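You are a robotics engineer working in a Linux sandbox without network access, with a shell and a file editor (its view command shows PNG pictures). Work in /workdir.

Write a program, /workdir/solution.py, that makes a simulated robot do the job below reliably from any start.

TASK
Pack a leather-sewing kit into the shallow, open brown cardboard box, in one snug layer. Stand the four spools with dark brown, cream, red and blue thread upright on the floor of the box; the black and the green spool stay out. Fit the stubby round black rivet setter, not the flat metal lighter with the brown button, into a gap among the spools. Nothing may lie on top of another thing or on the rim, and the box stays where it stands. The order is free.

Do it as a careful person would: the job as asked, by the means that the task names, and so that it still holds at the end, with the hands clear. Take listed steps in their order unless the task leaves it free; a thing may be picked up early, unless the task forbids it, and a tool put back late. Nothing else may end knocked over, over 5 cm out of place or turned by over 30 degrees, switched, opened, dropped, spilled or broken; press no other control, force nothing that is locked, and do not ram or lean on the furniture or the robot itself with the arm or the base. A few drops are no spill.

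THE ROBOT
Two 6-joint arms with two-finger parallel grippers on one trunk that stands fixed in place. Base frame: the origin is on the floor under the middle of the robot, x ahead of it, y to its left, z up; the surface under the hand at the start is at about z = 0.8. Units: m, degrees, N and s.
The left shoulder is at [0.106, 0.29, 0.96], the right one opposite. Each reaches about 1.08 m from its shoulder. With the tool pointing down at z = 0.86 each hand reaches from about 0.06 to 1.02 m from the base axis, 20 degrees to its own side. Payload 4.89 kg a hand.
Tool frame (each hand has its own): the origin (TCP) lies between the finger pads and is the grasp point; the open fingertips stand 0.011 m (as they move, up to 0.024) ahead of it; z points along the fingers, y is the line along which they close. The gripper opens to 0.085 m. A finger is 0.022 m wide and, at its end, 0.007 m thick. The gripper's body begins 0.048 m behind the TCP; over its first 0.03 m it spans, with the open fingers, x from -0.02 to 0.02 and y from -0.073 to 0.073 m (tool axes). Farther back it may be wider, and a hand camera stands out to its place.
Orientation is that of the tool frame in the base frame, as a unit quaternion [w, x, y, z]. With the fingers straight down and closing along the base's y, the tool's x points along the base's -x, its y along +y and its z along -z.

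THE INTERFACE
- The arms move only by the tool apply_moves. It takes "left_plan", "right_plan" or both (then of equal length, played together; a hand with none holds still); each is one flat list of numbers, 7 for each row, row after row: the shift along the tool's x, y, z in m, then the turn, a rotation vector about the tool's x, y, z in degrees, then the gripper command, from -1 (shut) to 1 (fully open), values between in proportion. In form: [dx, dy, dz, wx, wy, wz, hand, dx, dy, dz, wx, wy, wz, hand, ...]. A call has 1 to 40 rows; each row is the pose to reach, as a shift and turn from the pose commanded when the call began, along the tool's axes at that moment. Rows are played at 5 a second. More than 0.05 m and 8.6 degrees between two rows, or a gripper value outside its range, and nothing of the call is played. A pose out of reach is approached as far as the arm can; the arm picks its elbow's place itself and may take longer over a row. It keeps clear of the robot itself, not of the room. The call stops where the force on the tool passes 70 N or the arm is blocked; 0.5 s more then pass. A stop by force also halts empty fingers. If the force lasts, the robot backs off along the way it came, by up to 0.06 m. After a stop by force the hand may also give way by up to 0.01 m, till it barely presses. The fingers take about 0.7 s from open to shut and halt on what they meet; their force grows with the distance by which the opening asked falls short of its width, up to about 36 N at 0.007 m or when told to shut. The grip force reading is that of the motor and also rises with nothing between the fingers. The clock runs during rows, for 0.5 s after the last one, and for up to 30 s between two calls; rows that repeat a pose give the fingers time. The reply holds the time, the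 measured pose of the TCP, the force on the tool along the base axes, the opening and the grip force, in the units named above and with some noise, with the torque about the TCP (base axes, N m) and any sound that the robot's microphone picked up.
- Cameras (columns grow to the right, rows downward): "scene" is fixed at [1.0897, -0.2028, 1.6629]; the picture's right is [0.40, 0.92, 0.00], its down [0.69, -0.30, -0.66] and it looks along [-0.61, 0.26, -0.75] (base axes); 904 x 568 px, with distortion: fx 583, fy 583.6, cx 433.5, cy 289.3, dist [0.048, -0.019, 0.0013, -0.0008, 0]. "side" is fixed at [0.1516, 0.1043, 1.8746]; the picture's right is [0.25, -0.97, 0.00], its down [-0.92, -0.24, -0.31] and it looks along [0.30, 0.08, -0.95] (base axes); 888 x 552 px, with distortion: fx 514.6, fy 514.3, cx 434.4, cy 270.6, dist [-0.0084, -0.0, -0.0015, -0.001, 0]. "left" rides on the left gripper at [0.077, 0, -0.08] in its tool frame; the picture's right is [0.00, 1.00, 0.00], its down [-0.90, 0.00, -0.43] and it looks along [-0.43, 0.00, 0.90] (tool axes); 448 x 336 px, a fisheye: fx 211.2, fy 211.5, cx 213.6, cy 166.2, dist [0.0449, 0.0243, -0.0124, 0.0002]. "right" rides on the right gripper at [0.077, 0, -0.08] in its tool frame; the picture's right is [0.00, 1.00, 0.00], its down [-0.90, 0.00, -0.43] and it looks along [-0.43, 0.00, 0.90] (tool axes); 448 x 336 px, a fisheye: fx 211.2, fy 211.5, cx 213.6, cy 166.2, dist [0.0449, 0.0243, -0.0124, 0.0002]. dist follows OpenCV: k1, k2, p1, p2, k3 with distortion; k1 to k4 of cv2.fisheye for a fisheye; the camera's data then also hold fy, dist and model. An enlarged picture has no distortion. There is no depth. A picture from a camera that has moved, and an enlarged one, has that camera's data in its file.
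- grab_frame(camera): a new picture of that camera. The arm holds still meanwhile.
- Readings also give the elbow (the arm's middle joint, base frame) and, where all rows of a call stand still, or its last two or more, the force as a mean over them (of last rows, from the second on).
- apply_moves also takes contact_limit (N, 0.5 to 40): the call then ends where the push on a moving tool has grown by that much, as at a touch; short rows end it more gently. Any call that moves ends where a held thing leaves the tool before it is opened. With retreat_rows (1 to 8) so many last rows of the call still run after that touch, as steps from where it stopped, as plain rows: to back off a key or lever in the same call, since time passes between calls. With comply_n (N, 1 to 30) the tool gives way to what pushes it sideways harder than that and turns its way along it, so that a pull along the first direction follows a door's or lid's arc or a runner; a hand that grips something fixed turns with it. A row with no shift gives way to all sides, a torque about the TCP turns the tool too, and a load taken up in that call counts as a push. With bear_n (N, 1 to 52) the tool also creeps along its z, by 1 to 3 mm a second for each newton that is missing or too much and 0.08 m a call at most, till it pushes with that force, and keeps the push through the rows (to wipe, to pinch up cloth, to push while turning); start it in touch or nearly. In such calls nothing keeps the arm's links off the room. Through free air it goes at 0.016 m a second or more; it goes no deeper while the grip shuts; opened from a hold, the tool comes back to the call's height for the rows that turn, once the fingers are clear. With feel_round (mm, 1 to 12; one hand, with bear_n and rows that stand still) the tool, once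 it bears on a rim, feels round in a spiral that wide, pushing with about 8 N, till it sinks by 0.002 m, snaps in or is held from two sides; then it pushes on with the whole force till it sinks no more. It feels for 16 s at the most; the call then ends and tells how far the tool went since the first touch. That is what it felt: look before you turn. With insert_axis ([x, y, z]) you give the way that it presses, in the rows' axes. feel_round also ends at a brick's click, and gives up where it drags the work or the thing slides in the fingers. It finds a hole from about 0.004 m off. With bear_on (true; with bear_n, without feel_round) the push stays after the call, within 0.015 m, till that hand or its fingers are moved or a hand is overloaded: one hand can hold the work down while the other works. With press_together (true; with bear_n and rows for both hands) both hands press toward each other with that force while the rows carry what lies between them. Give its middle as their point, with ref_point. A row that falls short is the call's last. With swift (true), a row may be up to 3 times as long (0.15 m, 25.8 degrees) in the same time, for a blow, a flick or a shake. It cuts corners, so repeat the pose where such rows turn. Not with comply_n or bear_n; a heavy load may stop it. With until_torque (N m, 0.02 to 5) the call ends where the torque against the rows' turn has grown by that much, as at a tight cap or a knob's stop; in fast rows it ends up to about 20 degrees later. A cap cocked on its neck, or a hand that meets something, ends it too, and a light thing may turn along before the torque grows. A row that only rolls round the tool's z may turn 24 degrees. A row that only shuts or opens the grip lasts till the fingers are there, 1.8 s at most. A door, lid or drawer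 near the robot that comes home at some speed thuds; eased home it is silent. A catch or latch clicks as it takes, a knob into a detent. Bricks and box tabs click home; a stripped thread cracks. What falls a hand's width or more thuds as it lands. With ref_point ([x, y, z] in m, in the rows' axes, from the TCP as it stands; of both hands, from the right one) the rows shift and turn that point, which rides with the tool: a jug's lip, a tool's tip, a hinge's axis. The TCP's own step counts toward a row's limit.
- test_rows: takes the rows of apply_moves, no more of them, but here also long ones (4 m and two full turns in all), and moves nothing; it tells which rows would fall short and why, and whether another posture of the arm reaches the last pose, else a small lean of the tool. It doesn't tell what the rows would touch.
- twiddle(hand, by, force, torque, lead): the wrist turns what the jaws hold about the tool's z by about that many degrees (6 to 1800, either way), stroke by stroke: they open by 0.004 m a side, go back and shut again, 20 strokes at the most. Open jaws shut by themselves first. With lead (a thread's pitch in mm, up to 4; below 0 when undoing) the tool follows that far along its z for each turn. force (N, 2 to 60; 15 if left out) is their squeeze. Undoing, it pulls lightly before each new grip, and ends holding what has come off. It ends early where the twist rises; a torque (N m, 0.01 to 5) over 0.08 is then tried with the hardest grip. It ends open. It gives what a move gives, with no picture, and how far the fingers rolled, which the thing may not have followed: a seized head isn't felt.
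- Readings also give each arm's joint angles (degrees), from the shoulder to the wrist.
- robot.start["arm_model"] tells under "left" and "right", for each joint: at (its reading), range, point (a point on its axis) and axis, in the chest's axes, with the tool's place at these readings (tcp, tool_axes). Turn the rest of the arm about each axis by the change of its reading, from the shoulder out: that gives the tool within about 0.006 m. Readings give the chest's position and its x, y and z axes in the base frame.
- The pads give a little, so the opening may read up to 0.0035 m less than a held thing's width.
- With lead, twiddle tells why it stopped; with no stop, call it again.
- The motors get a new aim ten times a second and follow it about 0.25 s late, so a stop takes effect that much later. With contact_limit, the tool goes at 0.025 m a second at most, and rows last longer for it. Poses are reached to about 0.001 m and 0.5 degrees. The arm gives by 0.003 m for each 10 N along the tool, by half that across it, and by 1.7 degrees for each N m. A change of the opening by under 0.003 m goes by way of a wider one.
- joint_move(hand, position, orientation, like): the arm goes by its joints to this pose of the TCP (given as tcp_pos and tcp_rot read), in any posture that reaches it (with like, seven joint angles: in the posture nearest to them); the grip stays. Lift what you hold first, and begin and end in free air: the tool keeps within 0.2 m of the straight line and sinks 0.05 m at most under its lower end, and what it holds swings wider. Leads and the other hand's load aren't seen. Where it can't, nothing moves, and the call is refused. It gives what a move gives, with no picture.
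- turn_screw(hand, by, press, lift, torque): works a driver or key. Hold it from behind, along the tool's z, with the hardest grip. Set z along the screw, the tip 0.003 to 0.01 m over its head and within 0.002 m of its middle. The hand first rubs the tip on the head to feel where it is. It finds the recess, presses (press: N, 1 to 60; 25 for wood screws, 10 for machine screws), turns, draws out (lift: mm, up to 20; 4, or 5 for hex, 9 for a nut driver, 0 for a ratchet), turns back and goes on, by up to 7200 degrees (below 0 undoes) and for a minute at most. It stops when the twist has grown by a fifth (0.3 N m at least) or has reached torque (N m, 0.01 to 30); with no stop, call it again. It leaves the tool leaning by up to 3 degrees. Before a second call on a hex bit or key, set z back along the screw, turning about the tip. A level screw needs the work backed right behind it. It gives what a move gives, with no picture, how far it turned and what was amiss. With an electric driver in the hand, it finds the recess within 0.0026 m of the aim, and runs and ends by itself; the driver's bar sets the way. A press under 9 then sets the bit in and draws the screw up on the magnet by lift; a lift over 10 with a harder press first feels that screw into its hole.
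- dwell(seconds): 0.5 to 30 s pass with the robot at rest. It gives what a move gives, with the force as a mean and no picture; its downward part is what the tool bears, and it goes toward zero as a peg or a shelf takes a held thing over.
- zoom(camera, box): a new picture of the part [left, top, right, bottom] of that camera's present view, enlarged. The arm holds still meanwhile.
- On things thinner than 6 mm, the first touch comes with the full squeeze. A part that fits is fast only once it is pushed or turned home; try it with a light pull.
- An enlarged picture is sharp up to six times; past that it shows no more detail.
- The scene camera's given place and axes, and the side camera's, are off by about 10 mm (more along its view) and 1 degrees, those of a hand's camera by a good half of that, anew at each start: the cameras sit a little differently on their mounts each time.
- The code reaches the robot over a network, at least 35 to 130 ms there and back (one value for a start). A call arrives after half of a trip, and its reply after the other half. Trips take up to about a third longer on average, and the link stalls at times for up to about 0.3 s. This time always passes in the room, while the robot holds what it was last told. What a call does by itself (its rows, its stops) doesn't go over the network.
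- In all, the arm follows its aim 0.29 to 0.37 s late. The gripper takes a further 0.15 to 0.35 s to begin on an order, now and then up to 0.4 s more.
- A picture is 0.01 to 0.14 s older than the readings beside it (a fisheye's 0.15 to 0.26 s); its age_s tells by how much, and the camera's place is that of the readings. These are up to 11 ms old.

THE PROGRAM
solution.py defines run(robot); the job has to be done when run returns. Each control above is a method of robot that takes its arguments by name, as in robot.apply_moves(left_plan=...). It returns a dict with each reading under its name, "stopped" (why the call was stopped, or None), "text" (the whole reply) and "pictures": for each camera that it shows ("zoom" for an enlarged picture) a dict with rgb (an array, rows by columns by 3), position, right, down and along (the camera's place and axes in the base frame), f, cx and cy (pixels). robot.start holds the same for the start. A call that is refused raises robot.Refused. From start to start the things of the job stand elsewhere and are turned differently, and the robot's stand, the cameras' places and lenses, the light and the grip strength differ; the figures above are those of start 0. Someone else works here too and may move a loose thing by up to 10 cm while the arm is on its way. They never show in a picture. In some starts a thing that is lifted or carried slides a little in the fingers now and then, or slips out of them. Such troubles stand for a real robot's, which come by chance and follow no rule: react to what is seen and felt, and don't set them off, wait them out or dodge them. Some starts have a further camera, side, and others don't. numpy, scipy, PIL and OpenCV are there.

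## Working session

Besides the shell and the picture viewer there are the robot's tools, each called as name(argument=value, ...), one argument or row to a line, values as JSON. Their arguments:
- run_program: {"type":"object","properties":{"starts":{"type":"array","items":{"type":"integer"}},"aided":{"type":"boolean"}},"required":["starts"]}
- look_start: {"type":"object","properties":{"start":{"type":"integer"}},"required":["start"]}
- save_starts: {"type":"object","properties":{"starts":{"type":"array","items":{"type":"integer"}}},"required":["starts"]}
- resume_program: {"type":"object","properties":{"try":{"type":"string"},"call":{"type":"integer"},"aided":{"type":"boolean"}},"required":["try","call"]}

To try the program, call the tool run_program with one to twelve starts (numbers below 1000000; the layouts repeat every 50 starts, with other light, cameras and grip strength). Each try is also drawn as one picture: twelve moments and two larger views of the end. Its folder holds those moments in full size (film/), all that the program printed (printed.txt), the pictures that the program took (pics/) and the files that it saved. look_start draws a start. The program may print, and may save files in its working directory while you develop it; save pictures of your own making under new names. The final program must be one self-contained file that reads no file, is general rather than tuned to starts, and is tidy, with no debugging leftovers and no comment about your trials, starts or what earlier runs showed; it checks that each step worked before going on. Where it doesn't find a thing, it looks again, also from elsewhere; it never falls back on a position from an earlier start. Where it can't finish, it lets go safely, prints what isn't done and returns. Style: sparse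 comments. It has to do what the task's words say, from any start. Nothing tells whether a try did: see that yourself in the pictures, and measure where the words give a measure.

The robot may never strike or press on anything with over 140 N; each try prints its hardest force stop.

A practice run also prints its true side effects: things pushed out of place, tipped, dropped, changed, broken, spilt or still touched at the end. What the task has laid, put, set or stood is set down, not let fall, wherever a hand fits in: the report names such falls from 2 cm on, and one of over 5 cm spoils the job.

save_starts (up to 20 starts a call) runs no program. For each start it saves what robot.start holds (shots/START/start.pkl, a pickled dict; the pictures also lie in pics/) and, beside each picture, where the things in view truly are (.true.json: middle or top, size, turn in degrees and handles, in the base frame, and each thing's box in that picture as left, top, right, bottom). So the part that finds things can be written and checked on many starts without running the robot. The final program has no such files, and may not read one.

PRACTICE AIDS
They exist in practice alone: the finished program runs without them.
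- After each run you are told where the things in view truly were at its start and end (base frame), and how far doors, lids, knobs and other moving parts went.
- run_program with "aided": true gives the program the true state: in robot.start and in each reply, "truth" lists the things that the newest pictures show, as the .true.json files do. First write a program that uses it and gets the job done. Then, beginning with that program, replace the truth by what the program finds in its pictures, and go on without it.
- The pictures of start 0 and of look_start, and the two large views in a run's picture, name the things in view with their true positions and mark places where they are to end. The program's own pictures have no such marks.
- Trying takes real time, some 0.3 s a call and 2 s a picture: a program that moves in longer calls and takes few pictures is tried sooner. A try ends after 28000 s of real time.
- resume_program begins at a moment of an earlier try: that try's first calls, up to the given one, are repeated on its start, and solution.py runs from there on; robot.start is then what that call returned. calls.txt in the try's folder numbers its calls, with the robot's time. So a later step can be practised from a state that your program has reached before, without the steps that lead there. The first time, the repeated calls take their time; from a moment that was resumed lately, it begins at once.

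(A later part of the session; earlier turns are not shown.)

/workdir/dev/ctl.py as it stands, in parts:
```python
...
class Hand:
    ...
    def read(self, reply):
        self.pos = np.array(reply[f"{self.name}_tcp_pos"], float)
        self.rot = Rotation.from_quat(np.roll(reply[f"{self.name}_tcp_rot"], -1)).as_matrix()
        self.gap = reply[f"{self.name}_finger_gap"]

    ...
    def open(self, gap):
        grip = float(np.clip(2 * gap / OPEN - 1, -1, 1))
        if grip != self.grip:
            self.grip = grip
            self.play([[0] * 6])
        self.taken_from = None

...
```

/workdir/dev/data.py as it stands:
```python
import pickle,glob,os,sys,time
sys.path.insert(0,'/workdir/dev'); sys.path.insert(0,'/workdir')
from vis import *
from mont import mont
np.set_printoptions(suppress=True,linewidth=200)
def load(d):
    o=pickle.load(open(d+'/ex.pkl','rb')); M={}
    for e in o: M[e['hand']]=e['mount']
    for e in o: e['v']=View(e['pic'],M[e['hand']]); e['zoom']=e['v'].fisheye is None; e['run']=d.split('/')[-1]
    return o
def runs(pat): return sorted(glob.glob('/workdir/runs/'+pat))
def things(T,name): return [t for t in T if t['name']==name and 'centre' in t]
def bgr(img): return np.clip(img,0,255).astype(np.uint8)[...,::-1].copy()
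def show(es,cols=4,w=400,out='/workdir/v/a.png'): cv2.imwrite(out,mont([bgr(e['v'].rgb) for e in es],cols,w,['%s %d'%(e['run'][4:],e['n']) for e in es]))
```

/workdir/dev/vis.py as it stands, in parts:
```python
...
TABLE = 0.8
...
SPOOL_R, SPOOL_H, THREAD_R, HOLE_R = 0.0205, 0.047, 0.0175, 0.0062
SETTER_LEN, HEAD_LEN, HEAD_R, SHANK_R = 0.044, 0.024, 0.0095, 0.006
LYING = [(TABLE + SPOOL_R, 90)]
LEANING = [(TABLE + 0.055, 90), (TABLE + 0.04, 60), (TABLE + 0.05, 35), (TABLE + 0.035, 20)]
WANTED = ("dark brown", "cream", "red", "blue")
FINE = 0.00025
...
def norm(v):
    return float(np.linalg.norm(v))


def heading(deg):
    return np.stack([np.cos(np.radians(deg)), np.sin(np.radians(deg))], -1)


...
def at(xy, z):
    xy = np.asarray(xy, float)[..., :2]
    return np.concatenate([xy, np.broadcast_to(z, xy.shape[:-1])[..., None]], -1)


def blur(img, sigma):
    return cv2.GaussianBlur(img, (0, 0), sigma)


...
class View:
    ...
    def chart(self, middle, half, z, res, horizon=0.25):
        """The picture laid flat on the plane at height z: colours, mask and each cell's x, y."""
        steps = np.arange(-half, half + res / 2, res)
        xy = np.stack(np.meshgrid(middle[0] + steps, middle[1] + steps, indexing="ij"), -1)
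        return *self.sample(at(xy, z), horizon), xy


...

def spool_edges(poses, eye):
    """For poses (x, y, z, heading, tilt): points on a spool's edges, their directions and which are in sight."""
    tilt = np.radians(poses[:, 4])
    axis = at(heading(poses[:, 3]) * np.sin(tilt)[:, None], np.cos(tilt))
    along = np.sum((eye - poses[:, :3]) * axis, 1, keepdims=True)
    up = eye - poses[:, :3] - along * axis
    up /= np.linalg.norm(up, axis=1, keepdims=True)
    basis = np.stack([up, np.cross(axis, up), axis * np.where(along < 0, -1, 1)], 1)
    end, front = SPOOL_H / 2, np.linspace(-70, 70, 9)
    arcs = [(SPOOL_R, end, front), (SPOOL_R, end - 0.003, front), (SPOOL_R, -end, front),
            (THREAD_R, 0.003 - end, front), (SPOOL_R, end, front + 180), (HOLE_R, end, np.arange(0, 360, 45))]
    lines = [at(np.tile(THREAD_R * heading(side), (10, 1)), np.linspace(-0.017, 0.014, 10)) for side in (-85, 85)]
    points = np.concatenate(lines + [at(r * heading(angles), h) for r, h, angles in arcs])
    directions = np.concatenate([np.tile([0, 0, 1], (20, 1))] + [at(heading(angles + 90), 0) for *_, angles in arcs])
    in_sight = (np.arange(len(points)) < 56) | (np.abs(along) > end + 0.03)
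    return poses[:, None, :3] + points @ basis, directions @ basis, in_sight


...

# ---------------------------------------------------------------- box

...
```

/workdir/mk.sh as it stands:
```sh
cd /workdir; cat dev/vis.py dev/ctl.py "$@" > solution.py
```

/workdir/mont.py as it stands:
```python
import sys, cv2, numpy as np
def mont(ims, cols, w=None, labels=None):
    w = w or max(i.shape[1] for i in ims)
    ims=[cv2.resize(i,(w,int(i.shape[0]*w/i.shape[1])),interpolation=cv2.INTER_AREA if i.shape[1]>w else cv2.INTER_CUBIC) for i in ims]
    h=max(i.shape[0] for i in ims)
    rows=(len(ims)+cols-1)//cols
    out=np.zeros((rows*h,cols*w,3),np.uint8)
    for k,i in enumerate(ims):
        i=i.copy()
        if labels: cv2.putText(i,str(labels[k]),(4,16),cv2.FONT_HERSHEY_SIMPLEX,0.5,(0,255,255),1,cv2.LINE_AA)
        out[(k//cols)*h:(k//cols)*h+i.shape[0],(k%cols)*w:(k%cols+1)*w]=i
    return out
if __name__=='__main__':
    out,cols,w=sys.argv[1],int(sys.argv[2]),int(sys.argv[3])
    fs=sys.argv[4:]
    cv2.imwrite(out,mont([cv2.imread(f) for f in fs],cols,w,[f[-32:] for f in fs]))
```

```bash
cd /workdir && sed -n '/^285 /,/^375 /p' runs/017_start108/log.txt | cut -c1-190 | grep -v "settle\|look<" | head -70; cat > dev/t.py <<'E'
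from data import *
o=load('/workdir/runs/017_start101')
es=[e for e in o if e['zoom']]
show(es[:20],5,320)
E
python3 dev/t.py
```

```text
285 443.1 l open<inspect [0.4449, -0.0696, 0.9143] gap 0.0852 F [-0.5, 0.1, -0.5]  
286 445.0 l fly<look_from<find_box<inspect [0.3469, -0.1793, 0.9703] gap 0.0852 F [-0.2, -0.1, 0.1]  
289 446.1 zoom zoom<find_box<inspect
290 451.5 l fly<park<use<tour<search [0.4514, 0.4782, 1.1198] gap 0.0852 F [0.4, 0.0, 0.9]  
291 453.9 r fly<look_from<tour<search [0.3801, -0.1482, 1.0009] gap 0.0853 F [1.1, 0.4, -0.2]  
294 455.0 zoom zoom<make_out_fallen<search
295 455.0 zoom zoom<make_out_fallen<search
296 455.0 zoom zoom<make_out_fallen<search
297 455.0 zoom zoom<make_out_fallen<search
298 476.1 r fly<look_from<rescue [0.4756, -0.1138, 0.9598] gap 0.0853 F [-0.4, 0.0, 1.2]  
301 477.2 zoom zoom<make_out_fallen<rescue
302 480.6 r open<shift_fallen<rescue [0.4757, -0.1138, 0.9597] gap 0.0542 F [-0.4, 0.4, 0.2]  
305 486.5 r lower<pick<shift_fallen<rescue [0.4247, -0.1047, 0.8659] gap 0.0542 F [0.0, 0.0, 1.0]  thread[10, -1, 39] tilt0 
306 488.6 r open<grasp<pick<shift_fallen<rescue [0.4247, -0.1047, 0.8661] gap 0.0409 F [0.4, 0.0, 0.4]  thread[10, 0, 39] tilt0 
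307 489.9 r rise<shift_fallen<rescue [0.4252, -0.1058, 0.9162] gap 0.0409 F [0.3, -0.4, -0.7]  thread[10, 0, 38] tilt0 
308 493.3 r fly<shift_fallen<rescue [0.4623, -0.379, 0.9152] gap 0.0409 F [0.0, -0.5, -0.3]  thread[10, 1, 38] tilt1 
309 496.6 r lower<set_down<shift_fallen<rescue [0.4612, -0.3798, 0.8623] gap 0.0409 F [0.4, 0.0, 1.5]  thread[10, 0, 38] tilt0 stopped in row 13 (right hand): the force on the tool changed b
310 497.4 r lower<set_down<shift_fallen<rescue [0.4608, -0.3798, 0.8651] gap 0.0409 F [-0.4, 0.1, -0.4]  thread[10, 0, 39] tilt0 
311 498.6 r lower<set_down<shift_fallen<rescue [0.4612, -0.3797, 0.8623] gap 0.0404 F [0.5, -0.2, 1.3]  thread[10, 0, 38] tilt0 stopped in row 3 (right hand): the force on the tool changed b
312 499.8 r open<release<set_down<shift_fallen<rescue [0.4611, -0.3797, 0.8623] gap 0.0504 F [0.2, 0.0, 0.4]  thread[9, 0, 39] tilt0 
313 501.1 r rise<release<set_down<shift_fallen<rescue [0.4591, -0.3794, 0.9151] gap 0.0504 F [-0.2, 0.2, 0.6]  
314 502.6 r open<rescue [0.4592, -0.3792, 0.9152] gap 0.0853 F [-0.1, 0.2, -0.2]  
315 503.6 r fly<look_from<rescue [0.4621, -0.431, 0.9509] gap 0.0853 F [0.1, 0.3, 0.7]  
318 504.7 zoom zoom<make_out_fallen<rescue
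319 511.3 r fly<look_from<find_box<inspect [0.392, -0.1435, 0.9651] gap 0.0853 F [-1.2, -0.8, -0.4]  
320 512.6 r fly<look_from<find_box<inspect [0.3804, -0.1003, 0.9698] gap 0.0853 F [-0.2, -0.8, 0.0]  
323 513.7 zoom zoom<find_box<inspect
324 517.9 r fly<look_from<tour<search [0.3818, -0.1466, 1.0014] gap 0.0853 F [-0.8, -0.1, 0.7]  
327 518.9 zoom zoom<make_out_fallen<search
328 534.5 r fly<look_from<rescue [0.399, -0.1925, 0.9908] gap 0.0853 F [0.1, -0.2, -0.3]  
331 535.6 zoom zoom<make_out_fallen<rescue
332 539.0 r open<shift_fallen<rescue [0.3987, -0.1923, 0.9908] gap 0.0532 F [-0.4, -0.1, 0.6]  
335 544.0 r lower<pick<shift_fallen<rescue [0.3549, -0.1848, 0.8715] gap 0.0532 F [-0.4, 0.8, 0.2]  thread[9, -2, 45] tilt0 
336 545.9 r open<grasp<pick<shift_fallen<rescue [0.3547, -0.1852, 0.8747] gap 0.0003 F [-1.4, -0.6, 8.1]  thread[8, -3, 48] tilt0 
337 547.8 r open<grasp<pick<shift_fallen<rescue [0.3546, -0.1852, 0.8747] gap 0.0488 F [0.2, 0.5, 0.2]  thread[8, -3, 48] tilt0 
>>> Trying again: the grip missed.
338 549.0 r open<release<put_back [0.3546, -0.1852, 0.8747] gap 0.0596 F [-0.1, 0.8, -0.4]  thread[8, -3, 48] tilt0 
339 550.3 r rise<release<put_back [0.3547, -0.1851, 0.9132] gap 0.0596 F [0.2, -0.1, 0.0]  
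340 551.6 r open<inspect [0.3548, -0.1851, 0.9131] gap 0.085 F [-0.7, 0.2, 0.3]  
341 552.8 r fly<look_from<find_box<inspect [0.4253, -0.161, 0.9698] gap 0.085 F [0.6, -0.1, 0.1]  
344 553.9 zoom zoom<find_box<inspect
345 556.5 r fly<look_from<tour<search [0.3807, -0.1465, 1.0014] gap 0.085 F [-0.8, 0.2, 0.2]  
348 557.5 zoom zoom<make_out_fallen<search
349 572.9 r fly<look_from<rescue [0.4022, -0.1822, 0.9851] gap 0.085 F [-0.1, -0.1, 0.8]  
352 574.0 zoom zoom<make_out_fallen<rescue
353 577.5 r open<shift_fallen<rescue [0.4021, -0.182, 0.9852] gap 0.0538 F [-0.4, 0.0, -0.1]  
357 583.4 r lower<pick<shift_fallen<rescue [0.3551, -0.1878, 0.8575] gap 0.0538 F [0.9, 0.3, 0.1]  thread[10, 1, 30] tilt0 
   NEW [0.381, -0.108, 0.827] hand dist 0.090
358 589.1 r open<grasp<pick<shift_fallen<rescue [0.3556, -0.1874, 0.8596] gap 0.0419 F [-0.3, 0.5, 3.3]  thread[9, 1, 32] tilt1 
   NEW [0.385, -0.111, 0.88] hand dist 0.090
359 590.3 r rise<shift_fallen<rescue [0.3554, -0.1884, 0.9142] gap 0.0415 F [0.3, 0.7, -2.3]  thread[10, 1, 32] tilt0 
   NEW [0.543, -0.55, 0.876] hand dist 0.090
360 593.6 r fly<shift_fallen<rescue [0.4617, -0.5383, 0.9134] gap 0.0415 F [0.3, -0.4, -0.1]  thread[9, 1, 31] tilt1 
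   NEW [0.544, -0.552, 0.828] hand dist 0.089
361 596.8 r lower<set_down<shift_fallen<rescue [0.4617, -0.5391, 0.8598] gap 0.0415 F [1.5, -0.3, 0.5]  thread[9, 1, 32] tilt1 stopped in row 13 (right hand): the force on the tool changed b
362 597.7 r lower<set_down<shift_fallen<rescue [0.4627, -0.5383, 0.8623] gap 0.0415 F [0.3, -0.6, -0.3]  thread[9, 1, 32] tilt1 
363 598.8 r lower<set_down<shift_fallen<rescue [0.4618, -0.5389, 0.8601] gap 0.0415 F [-0.7, 0.0, 2.4]  thread[9, 1, 32] tilt1 stopped in row 3 (right hand): the force on the tool changed by
364 600.7 r open<release<set_down<shift_fallen<rescue [0.4618, -0.5389, 0.8601] gap 0.052 F [0.5, 1.7, 1.3]  thread[9, 1, 33] tilt0 
365 602.0 r rise<release<set_down<shift_fallen<rescue [0.4613, -0.5397, 0.9153] gap 0.052 F [0.4, -0.3, 1.0]  
366 603.4 r open<rescue [0.4611, -0.5396, 0.9154] gap 0.0848 F [-0.4, 0.4, 0.4]  
367 604.5 r fly<look_from<rescue [0.4623, -0.5894, 0.9505] gap 0.0848 F [0.1, 0.8, -0.1]  
370 605.6 zoom zoom<make_out_fallen<rescue
371 612.3 r fly<look_from<find_box<inspect [0.3914, -0.163, 0.9638] gap 0.0848 F [0.8, 0.1, 0.0]  
372 613.8 r fly<look_from<find_box<inspect [0.3823, -0.0992, 0.9713] gap 0.0848 F [0.3, -0.1, -1.0]  
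375 614.8 zoom zoom<find_box<inspect
```

View /workdir/v/a.png

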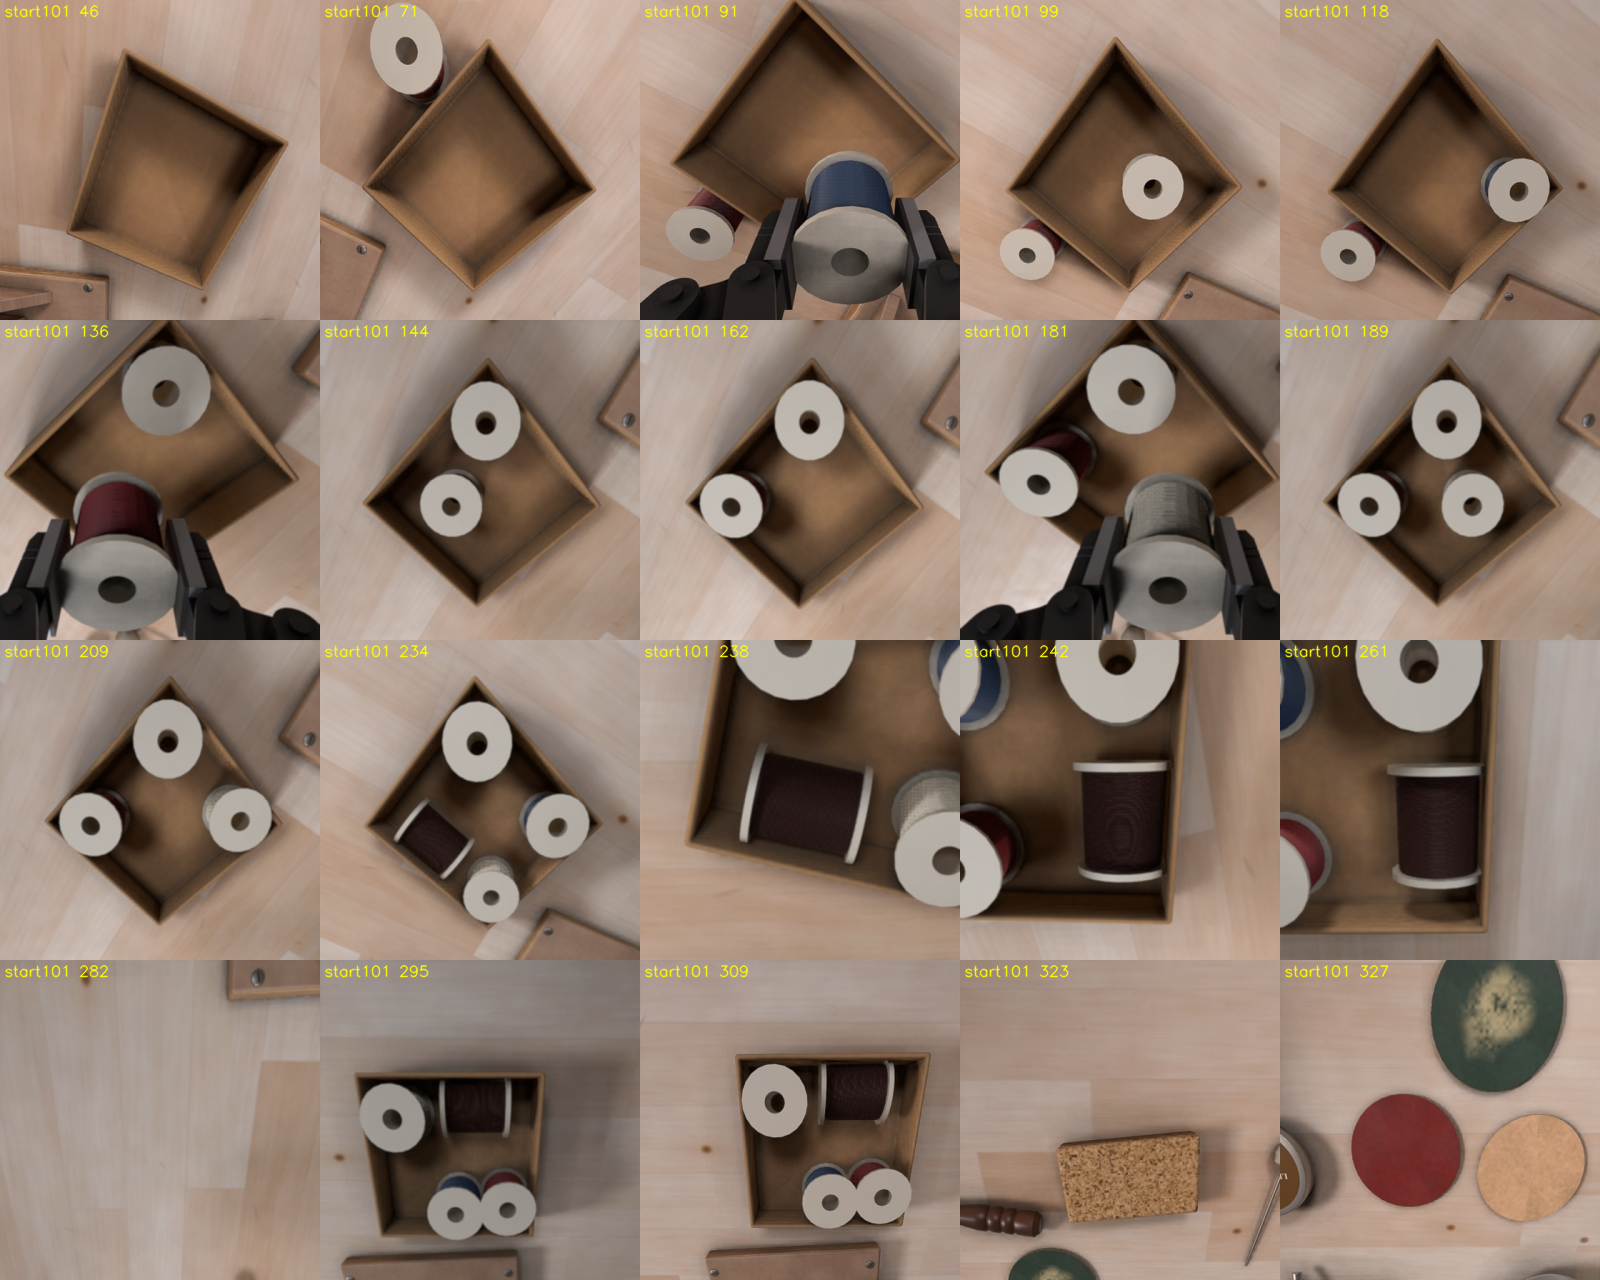

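```bash
cd /workdir && cat > dev/t.py <<'E'
from data import *
for d in runs('017*'):
    o=load(d); last=None
    for e in o:
        for t in e['truth']:
            if t['name']=='thread spool' and 'centre' in t and 5<t['tilt']<175:
                k=tuple(np.round(t['centre'],2))
                if k!=last: print(e['run'],e['n'],t, [ (b.get('centre'),b.get('yaw')) for b in e['truth'] if 'box' in b['name']][:1]); last=k
E
python3 dev/t.py | cut -c1-420 | head -30; grep -n "tilt17" runs/017_start10*/log.txt | awk -F: '{print $1}' | uniq -c; grep -m2 "tilt17" runs/017_start101/log.txt runs/017_start104/log.txt| cut -c1-250
```

```text
017_start100 62 {'name': 'thread spool', 'centre': [0.667, 0.18, 0.819], 'size': [0.041, 0.041, 0.047], 'yaw': 109.0, 'tilt': 90, 'foot_top_z': [0.792, 0.846]} [(None, 104.0)]
017_start100 94 {'name': 'thread spool', 'centre': [0.448, 0.4, 0.819], 'size': [0.041, 0.041, 0.047], 'yaw': 180.0, 'tilt': 90, 'foot_top_z': [0.792, 0.846]} [(None, 104.0)]
017_start101 228 {'name': 'thread spool', 'centre': [0.592, 0.111, 0.871], 'size': [0.041, 0.041, 0.047], 'yaw': 103.0, 'tilt': 11, 'foot_top_z': [0.843, 0.9]} [(None, 165.0)]
017_start101 233 {'name': 'thread spool', 'centre': [0.593, 0.091, 0.823], 'size': [0.041, 0.041, 0.047], 'yaw': 167.0, 'tilt': 90, 'foot_top_z': [0.796, 0.85]} [(None, 165.0)]
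017_start101 260 {'name': 'thread spool', 'centre': [0.461, 0.341, 0.823], 'size': [0.041, 0.041, 0.047], 'yaw': 0.0, 'tilt': 90, 'foot_top_z': [0.796, 0.85]} [(None, 0.0)]
017_start101 281 {'name': 'thread spool', 'centre': [0.466, 0.34, 0.823], 'size': [0.041, 0.041, 0.047], 'yaw': 0.0, 'tilt': 90, 'foot_top_z': [0.796, 0.85]} [(None, 0.0)]
017_start103 165 {'name': 'thread spool', 'centre': [0.384, -0.094, 0.823], 'size': [0.041, 0.041, 0.047], 'yaw': 111.0, 'tilt': 90, 'foot_top_z': [0.796, 0.85]} [(None, -109.0)]
017_start103 193 {'name': 'thread spool', 'centre': [0.387, -0.299, 0.819], 'size': [0.041, 0.041, 0.047], 'yaw': 0.0, 'tilt': 90, 'foot_top_z': [0.792, 0.846]} [(None, -109.0)]
017_start104 64 {'name': 'thread spool', 'centre': [0.331, -0.103, 0.819], 'size': [0.041, 0.041, 0.047], 'yaw': 52.0, 'tilt': 90, 'foot_top_z': [0.792, 0.846]} [(None, -81.0)]
017_start104 94 {'name': 'thread spool', 'centre': [0.479, -0.379, 0.819], 'size': [0.041, 0.041, 0.047], 'yaw': 0.0, 'tilt': 90, 'foot_top_z': [0.792, 0.846]} [(None, -81.0)]
017_start104 230 {'name': 'thread spool', 'centre': [0.479, -0.168, 0.823], 'size': [0.041, 0.041, 0.047], 'yaw': -39.0, 'tilt': 90, 'foot_top_z': [0.796, 0.85]} [(None, -81.0)]
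017_start104 297 {'name': 'thread spool', 'centre': [0.481, -0.558, 0.819], 'size': [0.041, 0.041, 0.047], 'yaw': -180.0, 'tilt': 90, 'foot_top_z': [0.792, 0.846]} [(None, -81.0)]
017_start108 103 {'name': 'thread spool', 'centre': [0.376, -0.251, 0.819], 'size': [0.041, 0.041, 0.047], 'yaw': -171.0, 'tilt': 90, 'foot_top_z': [0.792, 0.846]} [(None, -180.0)]
017_start108 163 {'name': 'thread spool', 'centre': [0.462, -0.379, 0.819], 'size': [0.041, 0.041, 0.047], 'yaw': 0.0, 'tilt': 90, 'foot_top_z': [0.792, 0.846]} [(None, -180.0)]
017_start108 283 {'name': 'thread spool', 'centre': [0.453, -0.057, 0.819], 'size': [0.041, 0.041, 0.047], 'yaw': -11.0, 'tilt': 90, 'foot_top_z': [0.792, 0.846]} [(None, -180.0)]
      5 runs/017_start101/log.txt
      6 runs/017_start104/log.txt
      7 runs/017_start108/log.txt
runs/017_start101/log.txt:268 410.7 l stand_up<rescue [0.4616, 0.3491, 0.854] gap 0.0408 F [-0.5, -0.5, -2.5]  thread[1, -1, 9] tilt176 thread[41, -8, -28] tilt85 
runs/017_start101/log.txt:269 411.8 l lower<set_down<stand_up<rescue [0.4609, 0.3495, 0.8522] gap 0.0408 F [1.1, 0.3, 1.9]  thread[1, -1, 8] tilt176 thread[41, -7, -28] tilt86 stopped in row 2 (left hand): the force on the tool changed by as much as 
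runs/017_start104/log.txt:306 512.0 r stand_up<rescue [0.4809, -0.5659, 0.8552] gap 0.0382 F [0.7, -0.1, -0.5]  thread[2, 0, 12] tilt176 
runs/017_start104/log.txt:307 514.2 r lower<set_down<stand_up<rescue [0.4802, -0.5665, 0.8312] gap 0.0382 F [0.5, 0.2, 2.3]  thread[2, 0, 12] tilt176 stopped in row 7 (right hand): the force on the tool changed by as much as was asked; the 
```

```bash
cd /workdir && cp dev/vis.py dev/vis_v2.py && cp dev/ctl.py dev/ctl_v2.py && python3 - <<'E'
s=open('dev/vis.py').read()
a=s.index('def spool_edges'); b=s.index('# ---------------------------------------------------------------- box')
new='''def lying_edges(poses, eye):
    """For lying spools (x, y, heading): points on their edges, the edges' directions and which are in sight."""
    centre, axis = at(poses, LYING_Z), at(heading(poses[:, 2]), 0)
    along = np.sum((eye - centre) * axis, 1, keepdims=True)
    up = eye - centre - along * axis
    up /= np.linalg.norm(up, axis=1, keepdims=True)
    basis = np.stack([up, np.cross(axis, up), axis * np.where(along < 0, -1, 1)], 1)
    end, front = SPOOL_H / 2, np.linspace(-70, 70, 9)
    arcs = [(SPOOL_R, end, front), (SPOOL_R, end - 0.003, front), (SPOOL_R, -end, front),
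            (THREAD_R, 0.003 - end, front), (SPOOL_R, end, front + 180), (HOLE_R, end, np.arange(0, 360, 45))]
    lines = [at(np.tile(THREAD_R * heading(side), (10, 1)), np.linspace(-0.017, 0.014, 10)) for side in (-85, 85)]
    points = np.concatenate(lines + [at(r * heading(angles), h) for r, h, angles in arcs])
    directions = np.concatenate([np.tile([0, 0, 1], (20, 1))] + [at(heading(angles + 90), 0) for *_, angles in arcs])
    in_sight = (np.arange(len(points)) < 56) | (np.abs(along) > end + 0.03)
    return centre[:, None] + points @ basis, directions @ basis, in_sight


def lying_matches(view, middle, half, step, headings):
    """Rows (x, y, heading, score) that tell how well a lying spool matches a view's edges on a grid of poses."""
    res = max(step / 4, 0.0005)
    img, seen, xy = view.chart(middle, half + 0.06, LYING_Z, res)
    slope = np.gradient(blur(np.log(img + 20), 0.0007 / res), res, axis=(0, 1))
    slope = slope[0] + 1j * slope[1]
    field = (slope ** 2).sum(-1) / ((np.abs(slope) ** 2).sum(-1) + 2500) * seen
    field = blur(field.real, 0.3 * step / res) + 1j * blur(field.imag, 0.3 * step / res)
    steps, rows = np.arange(-half, half + step / 2, step), []
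    for yaw in headings:
        poses = np.stack(np.meshgrid(middle[0] + steps, middle[1] + steps, yaw), -1).reshape(-1, 3)
        points, directions, in_sight = lying_edges(poses, view.pos)
        rays = (points - view.pos) / (points - view.pos)[..., 2:]
        cells = np.rint((view.pos[:2] + rays[..., :2] * (LYING_Z - view.pos[2]) - xy[0, 0]) / res).astype(int)
        run = (directions - rays * directions[..., 2:]) @ [1, 1j, 0]
        match = -(field[tuple(np.clip(cells, 0, len(xy) - 1).T)].T * np.conj(run) / run).real
        rows.append(np.c_[poses, (match * in_sight).sum(1) / in_sight.sum(1)])
    return np.concatenate(rows)


def lying_spools(view, middle, half, least):
    """Places and headings of what matches a lying spool better than least, the best first."""
    rough, found = lying_matches(view, middle, half, 0.004, np.arange(0, 180, 15)), []
    for _ in range(6):
        guess = rough[rough[:, 3].argmax()].copy()
        rough[np.hypot(*(rough[:, :2] - guess[:2]).T) < 0.012, 3] = -1
        fine = lying_matches(view, guess, 0.005, 0.001, guess[2] + np.arange(-12, 13, 2))
        found.append(fine[fine[:, 3].argmax()])
    return [(row[:2], row[2], row[3]) for row in sorted(found, key=lambda row: -row[3]) if row[3] > least]


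'''
s=s[:a]+new+s[b:]
s=s.replace('''LYING = [(TABLE + SPOOL_R, 90)]
LEANING = [(TABLE + 0.055, 90), (TABLE + 0.04, 60), (TABLE + 0.05, 35), (TABLE + 0.035, 20)]
''','''LYING_Z = TABLE + SPOOL_R
''')
open('dev/vis.py','w').write(s)
E
cat > dev/tl.py <<'E'
from data import *
pos=[];neg=[]
for d in runs(sys.argv[1]):
    for e in load(d):
        v=e['v']; tag=e['tag']
        if not any(k in tag for k in ('search','rescue','find_box')): continue
        T=[t for t in things(e['truth'],'thread spool') if 85<t['tilt']<95 and t['centre'][2]<0.83]
        ray=v.axes[:,2] if e['zoom'] else v.axes@np.array([0,-0.2,1]); mid=(v.pos+ray*(LYING_Z-v.pos[2])/ray[2])[:2]
        half=0.03 if e['zoom'] else 0.2
        if 'find_box' in tag and not e['zoom'] and not T: continue
        if 'find_box' in tag and e['zoom']: half=0.06
        t0=time.time(); F=lying_spools(v,mid,half,-1); dt=time.time()-t0
        T=[t for t in T if np.abs(np.array(t['centre'][:2])-mid).max()<half]
        ok=[f for f in F if any(norm(f[0]-t['centre'][:2])<0.006 for t in T)]
        bad=[f for f in F if not any(norm(f[0]-t['centre'][:2])<0.03 for t in T)]
        if T: print(e['run'],e['n'],'Z' if e['zoom'] else 'W',tag[:30],'z%.2f'%v.pos[2],'ok',[(round(f[2],2),np.round((f[0]-T[0]['centre'][:2])*1000,1).tolist()) for f in ok[:1]],'best %.2f'%F[0][2],'bad',[round(f[2],2) for f in bad[:2]],'%.1fs'%dt)
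        elif bad: neg.append((e['zoom'],round(bad[0][2],2),e['run'],e['n']))
for z in (False,True): print(z,sorted([n[1:] for n in neg if n[0]==z])[::-1][:8], sum(n[0]==z for n in neg))
E
timeout 560 python3 dev/tl.py '017*' 2>&1 | sed 's/np.float64//g' | cut -c1-260
```

```text
017_start100 67 W look<look_from<find_box<inspec z1.05 ok [((0.67), [0.7, -1.9])] best 0.67 bad [(0.37), (0.35)] 2.9s
017_start100 72 W look<look_from<tour<search z1.07 ok [((0.59), [-0.6, -1.0])] best 0.59 bad [(0.37), (0.36)] 2.7s
017_start100 77 W look<look_from<rescue z1.03 ok [((0.86), [-0.4, -0.1])] best 0.86 bad [(0.42), (0.38)] 2.8s
017_start100 94 W look<look_from<rescue z1.02 ok [((0.82), [-0.0, 0.2])] best 0.82 bad [(0.38), (0.32)] 2.7s
017_start101 233 W look<look_from<find_box<inspec z1.05 ok [((0.82), [0.4, -0.0])] best 0.82 bad [(0.57), (0.54)] 3.4s
017_start101 237 W look<look_from<tour<search z1.08 ok [((0.85), [1.2, -0.0])] best 0.85 bad [(0.52), (0.51)] 2.8s
017_start101 238 Z zoom<make_out_fallen<search z1.08 ok [((0.89), [2.4, -0.2])] best 0.89 bad [(0.29), (0.27)] 0.5s
017_start101 241 W look<look_from<rescue z1.03 ok [((0.75), [0.1, -1.0])] best 0.75 bad [(0.52), (0.51)] 2.9s
017_start101 260 W look<look_from<rescue z1.03 ok [((0.84), [0.6, 1.0])] best 0.84 bad [(0.5), (0.49)] 2.8s
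017_start101 288 W look<look_from<tour<find_box<i z1.14 ok [((0.59), [0.5, 0.0])] best 0.59 bad [(0.45), (0.44)] 2.6s
017_start101 294 W look<look_from<find_box<inspec z1.05 ok [((0.82), [0.0, 0.3])] best 0.82 bad [(0.53), (0.47)] 2.4s
017_start101 298 W look<look_from<tour<find_box<i z1.23 ok [((0.69), [-1.0, -1.8])] best 0.69 bad [(0.54), (0.5)] 2.8s
017_start101 308 W look<look_from<find_box<inspec z1.05 ok [((0.77), [-1.1, 1.0])] best 0.77 bad [(0.51), (0.51)] 2.8s
017_start101 334 W look<look_from<find_box<inspec z1.05 ok [((0.75), [-1.1, 1.4])] best 0.75 bad [(0.54), (0.53)] 3.0s
017_start103 170 W look<look_from<find_box<inspec z1.06 ok [((0.88), [0.7, -1.0])] best 0.88 bad [(0.5), (0.44)] 2.8s
017_start103 175 W look<look_from<tour<search z1.08 ok [((0.79), [1.7, -2.4])] best 0.79 bad [(0.46), (0.4)] 2.6s
017_start103 179 W look<look_from<rescue z1.04 ok [((0.85), [1.7, -1.8])] best 0.85 bad [(0.45), (0.44)] 2.7s
017_start103 193 W look<look_from<rescue z1.03 ok [((0.88), [0.3, -0.9])] best 0.88 bad [(0.32), (0.32)] 2.6s
017_start104 69 W look<look_from<find_box<inspec z1.05 ok [] best 0.35 bad [(0.35), (0.32)] 2.8s
017_start104 73 W look<look_from<tour<search z1.08 ok [((0.69), [0.8, -0.2])] best 0.69 bad [(0.39), (0.34)] 2.7s
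017_start104 78 W look<look_from<rescue z1.02 ok [((0.84), [-0.1, -0.8])] best 0.84 bad [(0.42), (0.42)] 2.7s
017_start104 94 W look<look_from<rescue z1.03 ok [((0.83), [-0.2, -1.0])] best 0.83 bad [(0.33), (0.31)] 2.9s
017_start104 235 W look<look_from<find_box<inspec z1.06 ok [((0.69), [-0.6, 1.4])] best 0.69 bad [(0.51), (0.45)] 2.9s
017_start104 236 Z zoom<find_box<inspect z1.06 ok [((0.84), [0.6, 0.2])] best 0.84 bad [(0.35), (0.29)] 0.7s
017_start104 240 W look<look_from<tour<search z1.08 ok [((0.65), [1.2, -0.6])] best 0.65 bad [(0.49), (0.47)] 2.8s
017_start104 241 Z zoom<make_out_fallen<search z1.08 ok [((0.36), [0.4, -0.1])] best 0.36 bad [(0.2)] 0.5s
017_start104 244 W look<look_from<rescue z1.05 ok [((0.73), [0.7, -1.1])] best 0.73 bad [(0.49), (0.48)] 2.4s
017_start104 268 W look<look_from<find_box<inspec z1.05 ok [((0.71), [-1.1, -0.1])] best 0.71 bad [(0.44), (0.43)] 2.8s
017_start104 272 W look<look_from<tour<search z1.08 ok [((0.66), [0.7, -1.0])] best 0.66 bad [(0.48), (0.41)] 2.9s
017_start104 273 Z zoom<make_out_fallen<search z1.08 ok [((0.43), [1.7, 0.7])] best 0.43 bad [(0.23)] 0.5s
017_start104 274 Z zoom<make_out_fallen<search z1.08 ok [((0.54), [1.7, 0.7])] best 0.54 bad [(0.25)] 0.4s
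017_start104 275 Z zoom<make_out_fallen<search z1.08 ok [((0.55), [1.7, 0.7])] best 0.55 bad [(0.26)] 0.3s
017_start104 276 Z zoom<make_out_fallen<search z1.08 ok [((0.76), [0.7, -0.3])] best 0.76 bad [(0.34)] 0.3s
017_start104 279 W look<look_from<rescue z1.03 ok [((0.73), [-0.8, -0.2])] best 0.73 bad [(0.45), (0.44)] 2.5s
017_start104 297 W look<look_from<rescue z1.03 ok [((0.61), [-0.4, -0.4])] best 0.61 bad [(0.35), (0.34)] 2.3s
017_start108 108 W look<look_from<find_box<inspec z1.05 ok [((0.74), [0.5, 1.9])] best 0.74 bad [(0.52), (0.49)] 3.0s
017_start108 112 W look<look_from<tour<search z1.09 ok [((0.75), [0.4, 0.6])] best 0.75 bad [(0.48), (0.47)] 2.8s
017_start108 116 W look<look_from<rescue z1.07 ok [] best 0.51 bad [(0.51), (0.47)] 2.8s
017_start108 139 W look<look_from<find_box<inspec z1.06 ok [((0.74), [1.1, 2.2])] best 0.74 bad [(0.5), (0.45)] 2.9s
017_start108 140 Z zoom<find_box<inspect z1.06 ok [((0.8), [1.8, 1.7])] best 0.80 bad [(0.32), (0.28)] 0.5s
017_start108 143 W look<look_from<tour<search z1.09 ok [((0.75), [0.2, 0.8])] best 0.75 bad [(0.48), (0.46)] 2.6s
017_start108 147 W look<look_from<rescue z1.04 ok [((0.85), [0.5, 0.3])] best 0.85 bad [(0.42), (0.42)] 2.9s
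017_start108 163 W look<look_from<rescue z1.04 ok [((0.84), [0.3, 1.2])] best 0.84 bad [(0.33), (0.32)] 2.9s
017_start108 288 W look<look_from<find_box<inspec z1.05 ok [] best 0.49 bad [(0.49), (0.48)] 2.8s
017_start108 293 W look<look_from<tour<search z1.09 ok [((0.56), [-0.4, -0.6])] best 0.56 bad [(0.52), (0.5)] 3.0s
017_start108 300 W look<look_from<rescue z1.05 ok [((0.67), [-0.3, -2.5])] best 0.67 bad [(0.51), (0.48)] 3.0s
017_start108 322 W look<look_from<find_box<inspec z1.06 ok [((0.52), [0.6, 0.4])] best 0.59 bad [(0.59), (0.54)] 2.8s
017_start108 326 W look<look_from<tour<search z1.09 ok [((0.6), [-1.2, 0.3])] best 0.60 bad [(0.54), (0.48)] 2.9s
017_start108 330 W look<look_from<rescue z1.08 ok [((0.53), [0.4, -0.3])] best 0.54 bad [(0.54), (0.51)] 2.7s
017_start108 343 W look<look_from<find_box<inspec z1.06 ok [((0.67), [-0.3, 0.3])] best 0.67 bad [(0.48), (0.47)] 2.3s
017_start108 347 W look<look_from<tour<search z1.09 ok [((0.6), [-1.2, -0.5])] best 0.60 bad [(0.55), (0.49)] 2.7s
017_start108 351 W look<look_from<rescue z1.07 ok [((0.55), [0.1, -0.9])] best 0.55 bad [(0.53), (0.52)] 2.8s
017_start108 374 W look<look_from<find_box<inspec z1.06 ok [((0.6), [0.8, 1.2])] best 0.60 bad [(0.41), (0.38)] 2.8s
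017_start108 378 W look<look_from<tour<find_box<i z1.15 ok [((0.66), [1.4, 0.2])] best 0.66 bad [(0.41), (0.4)] 2.8s
017_start108 396 W look<look_from<tour<search z1.14 ok [((0.69), [0.3, -1.8])] best 0.69 bad [(0.4), (0.4)] 2.9s
017_start108 400 W look<look_from<rescue z1.04 ok [((0.79), [2.5, -0.1])] best 0.79 bad [(0.44), (0.43)] 2.8s
False [((0.57), '017_start101', 301), ((0.51), '017_start100', 151), ((0.48), '017_start108', 389), ((0.47), '017_start101', 318), ((0.46), '017_start108', 381), ((0.46), '017_start100', 244), ((0.46), '017_start100', 204), ((0.44), '017_start108', 385)] 27
True [((0.83), '017_start101', 234), ((0.81), '017_start108', 109), ((0.67), '017_start103', 176), ((0.51), '017_start108', 590), ((0.5), '017_start108', 658), ((0.5), '017_start108', 624), ((0.49), '017_start108', 730), ((0.49), '017_start108', 695)] 119
```

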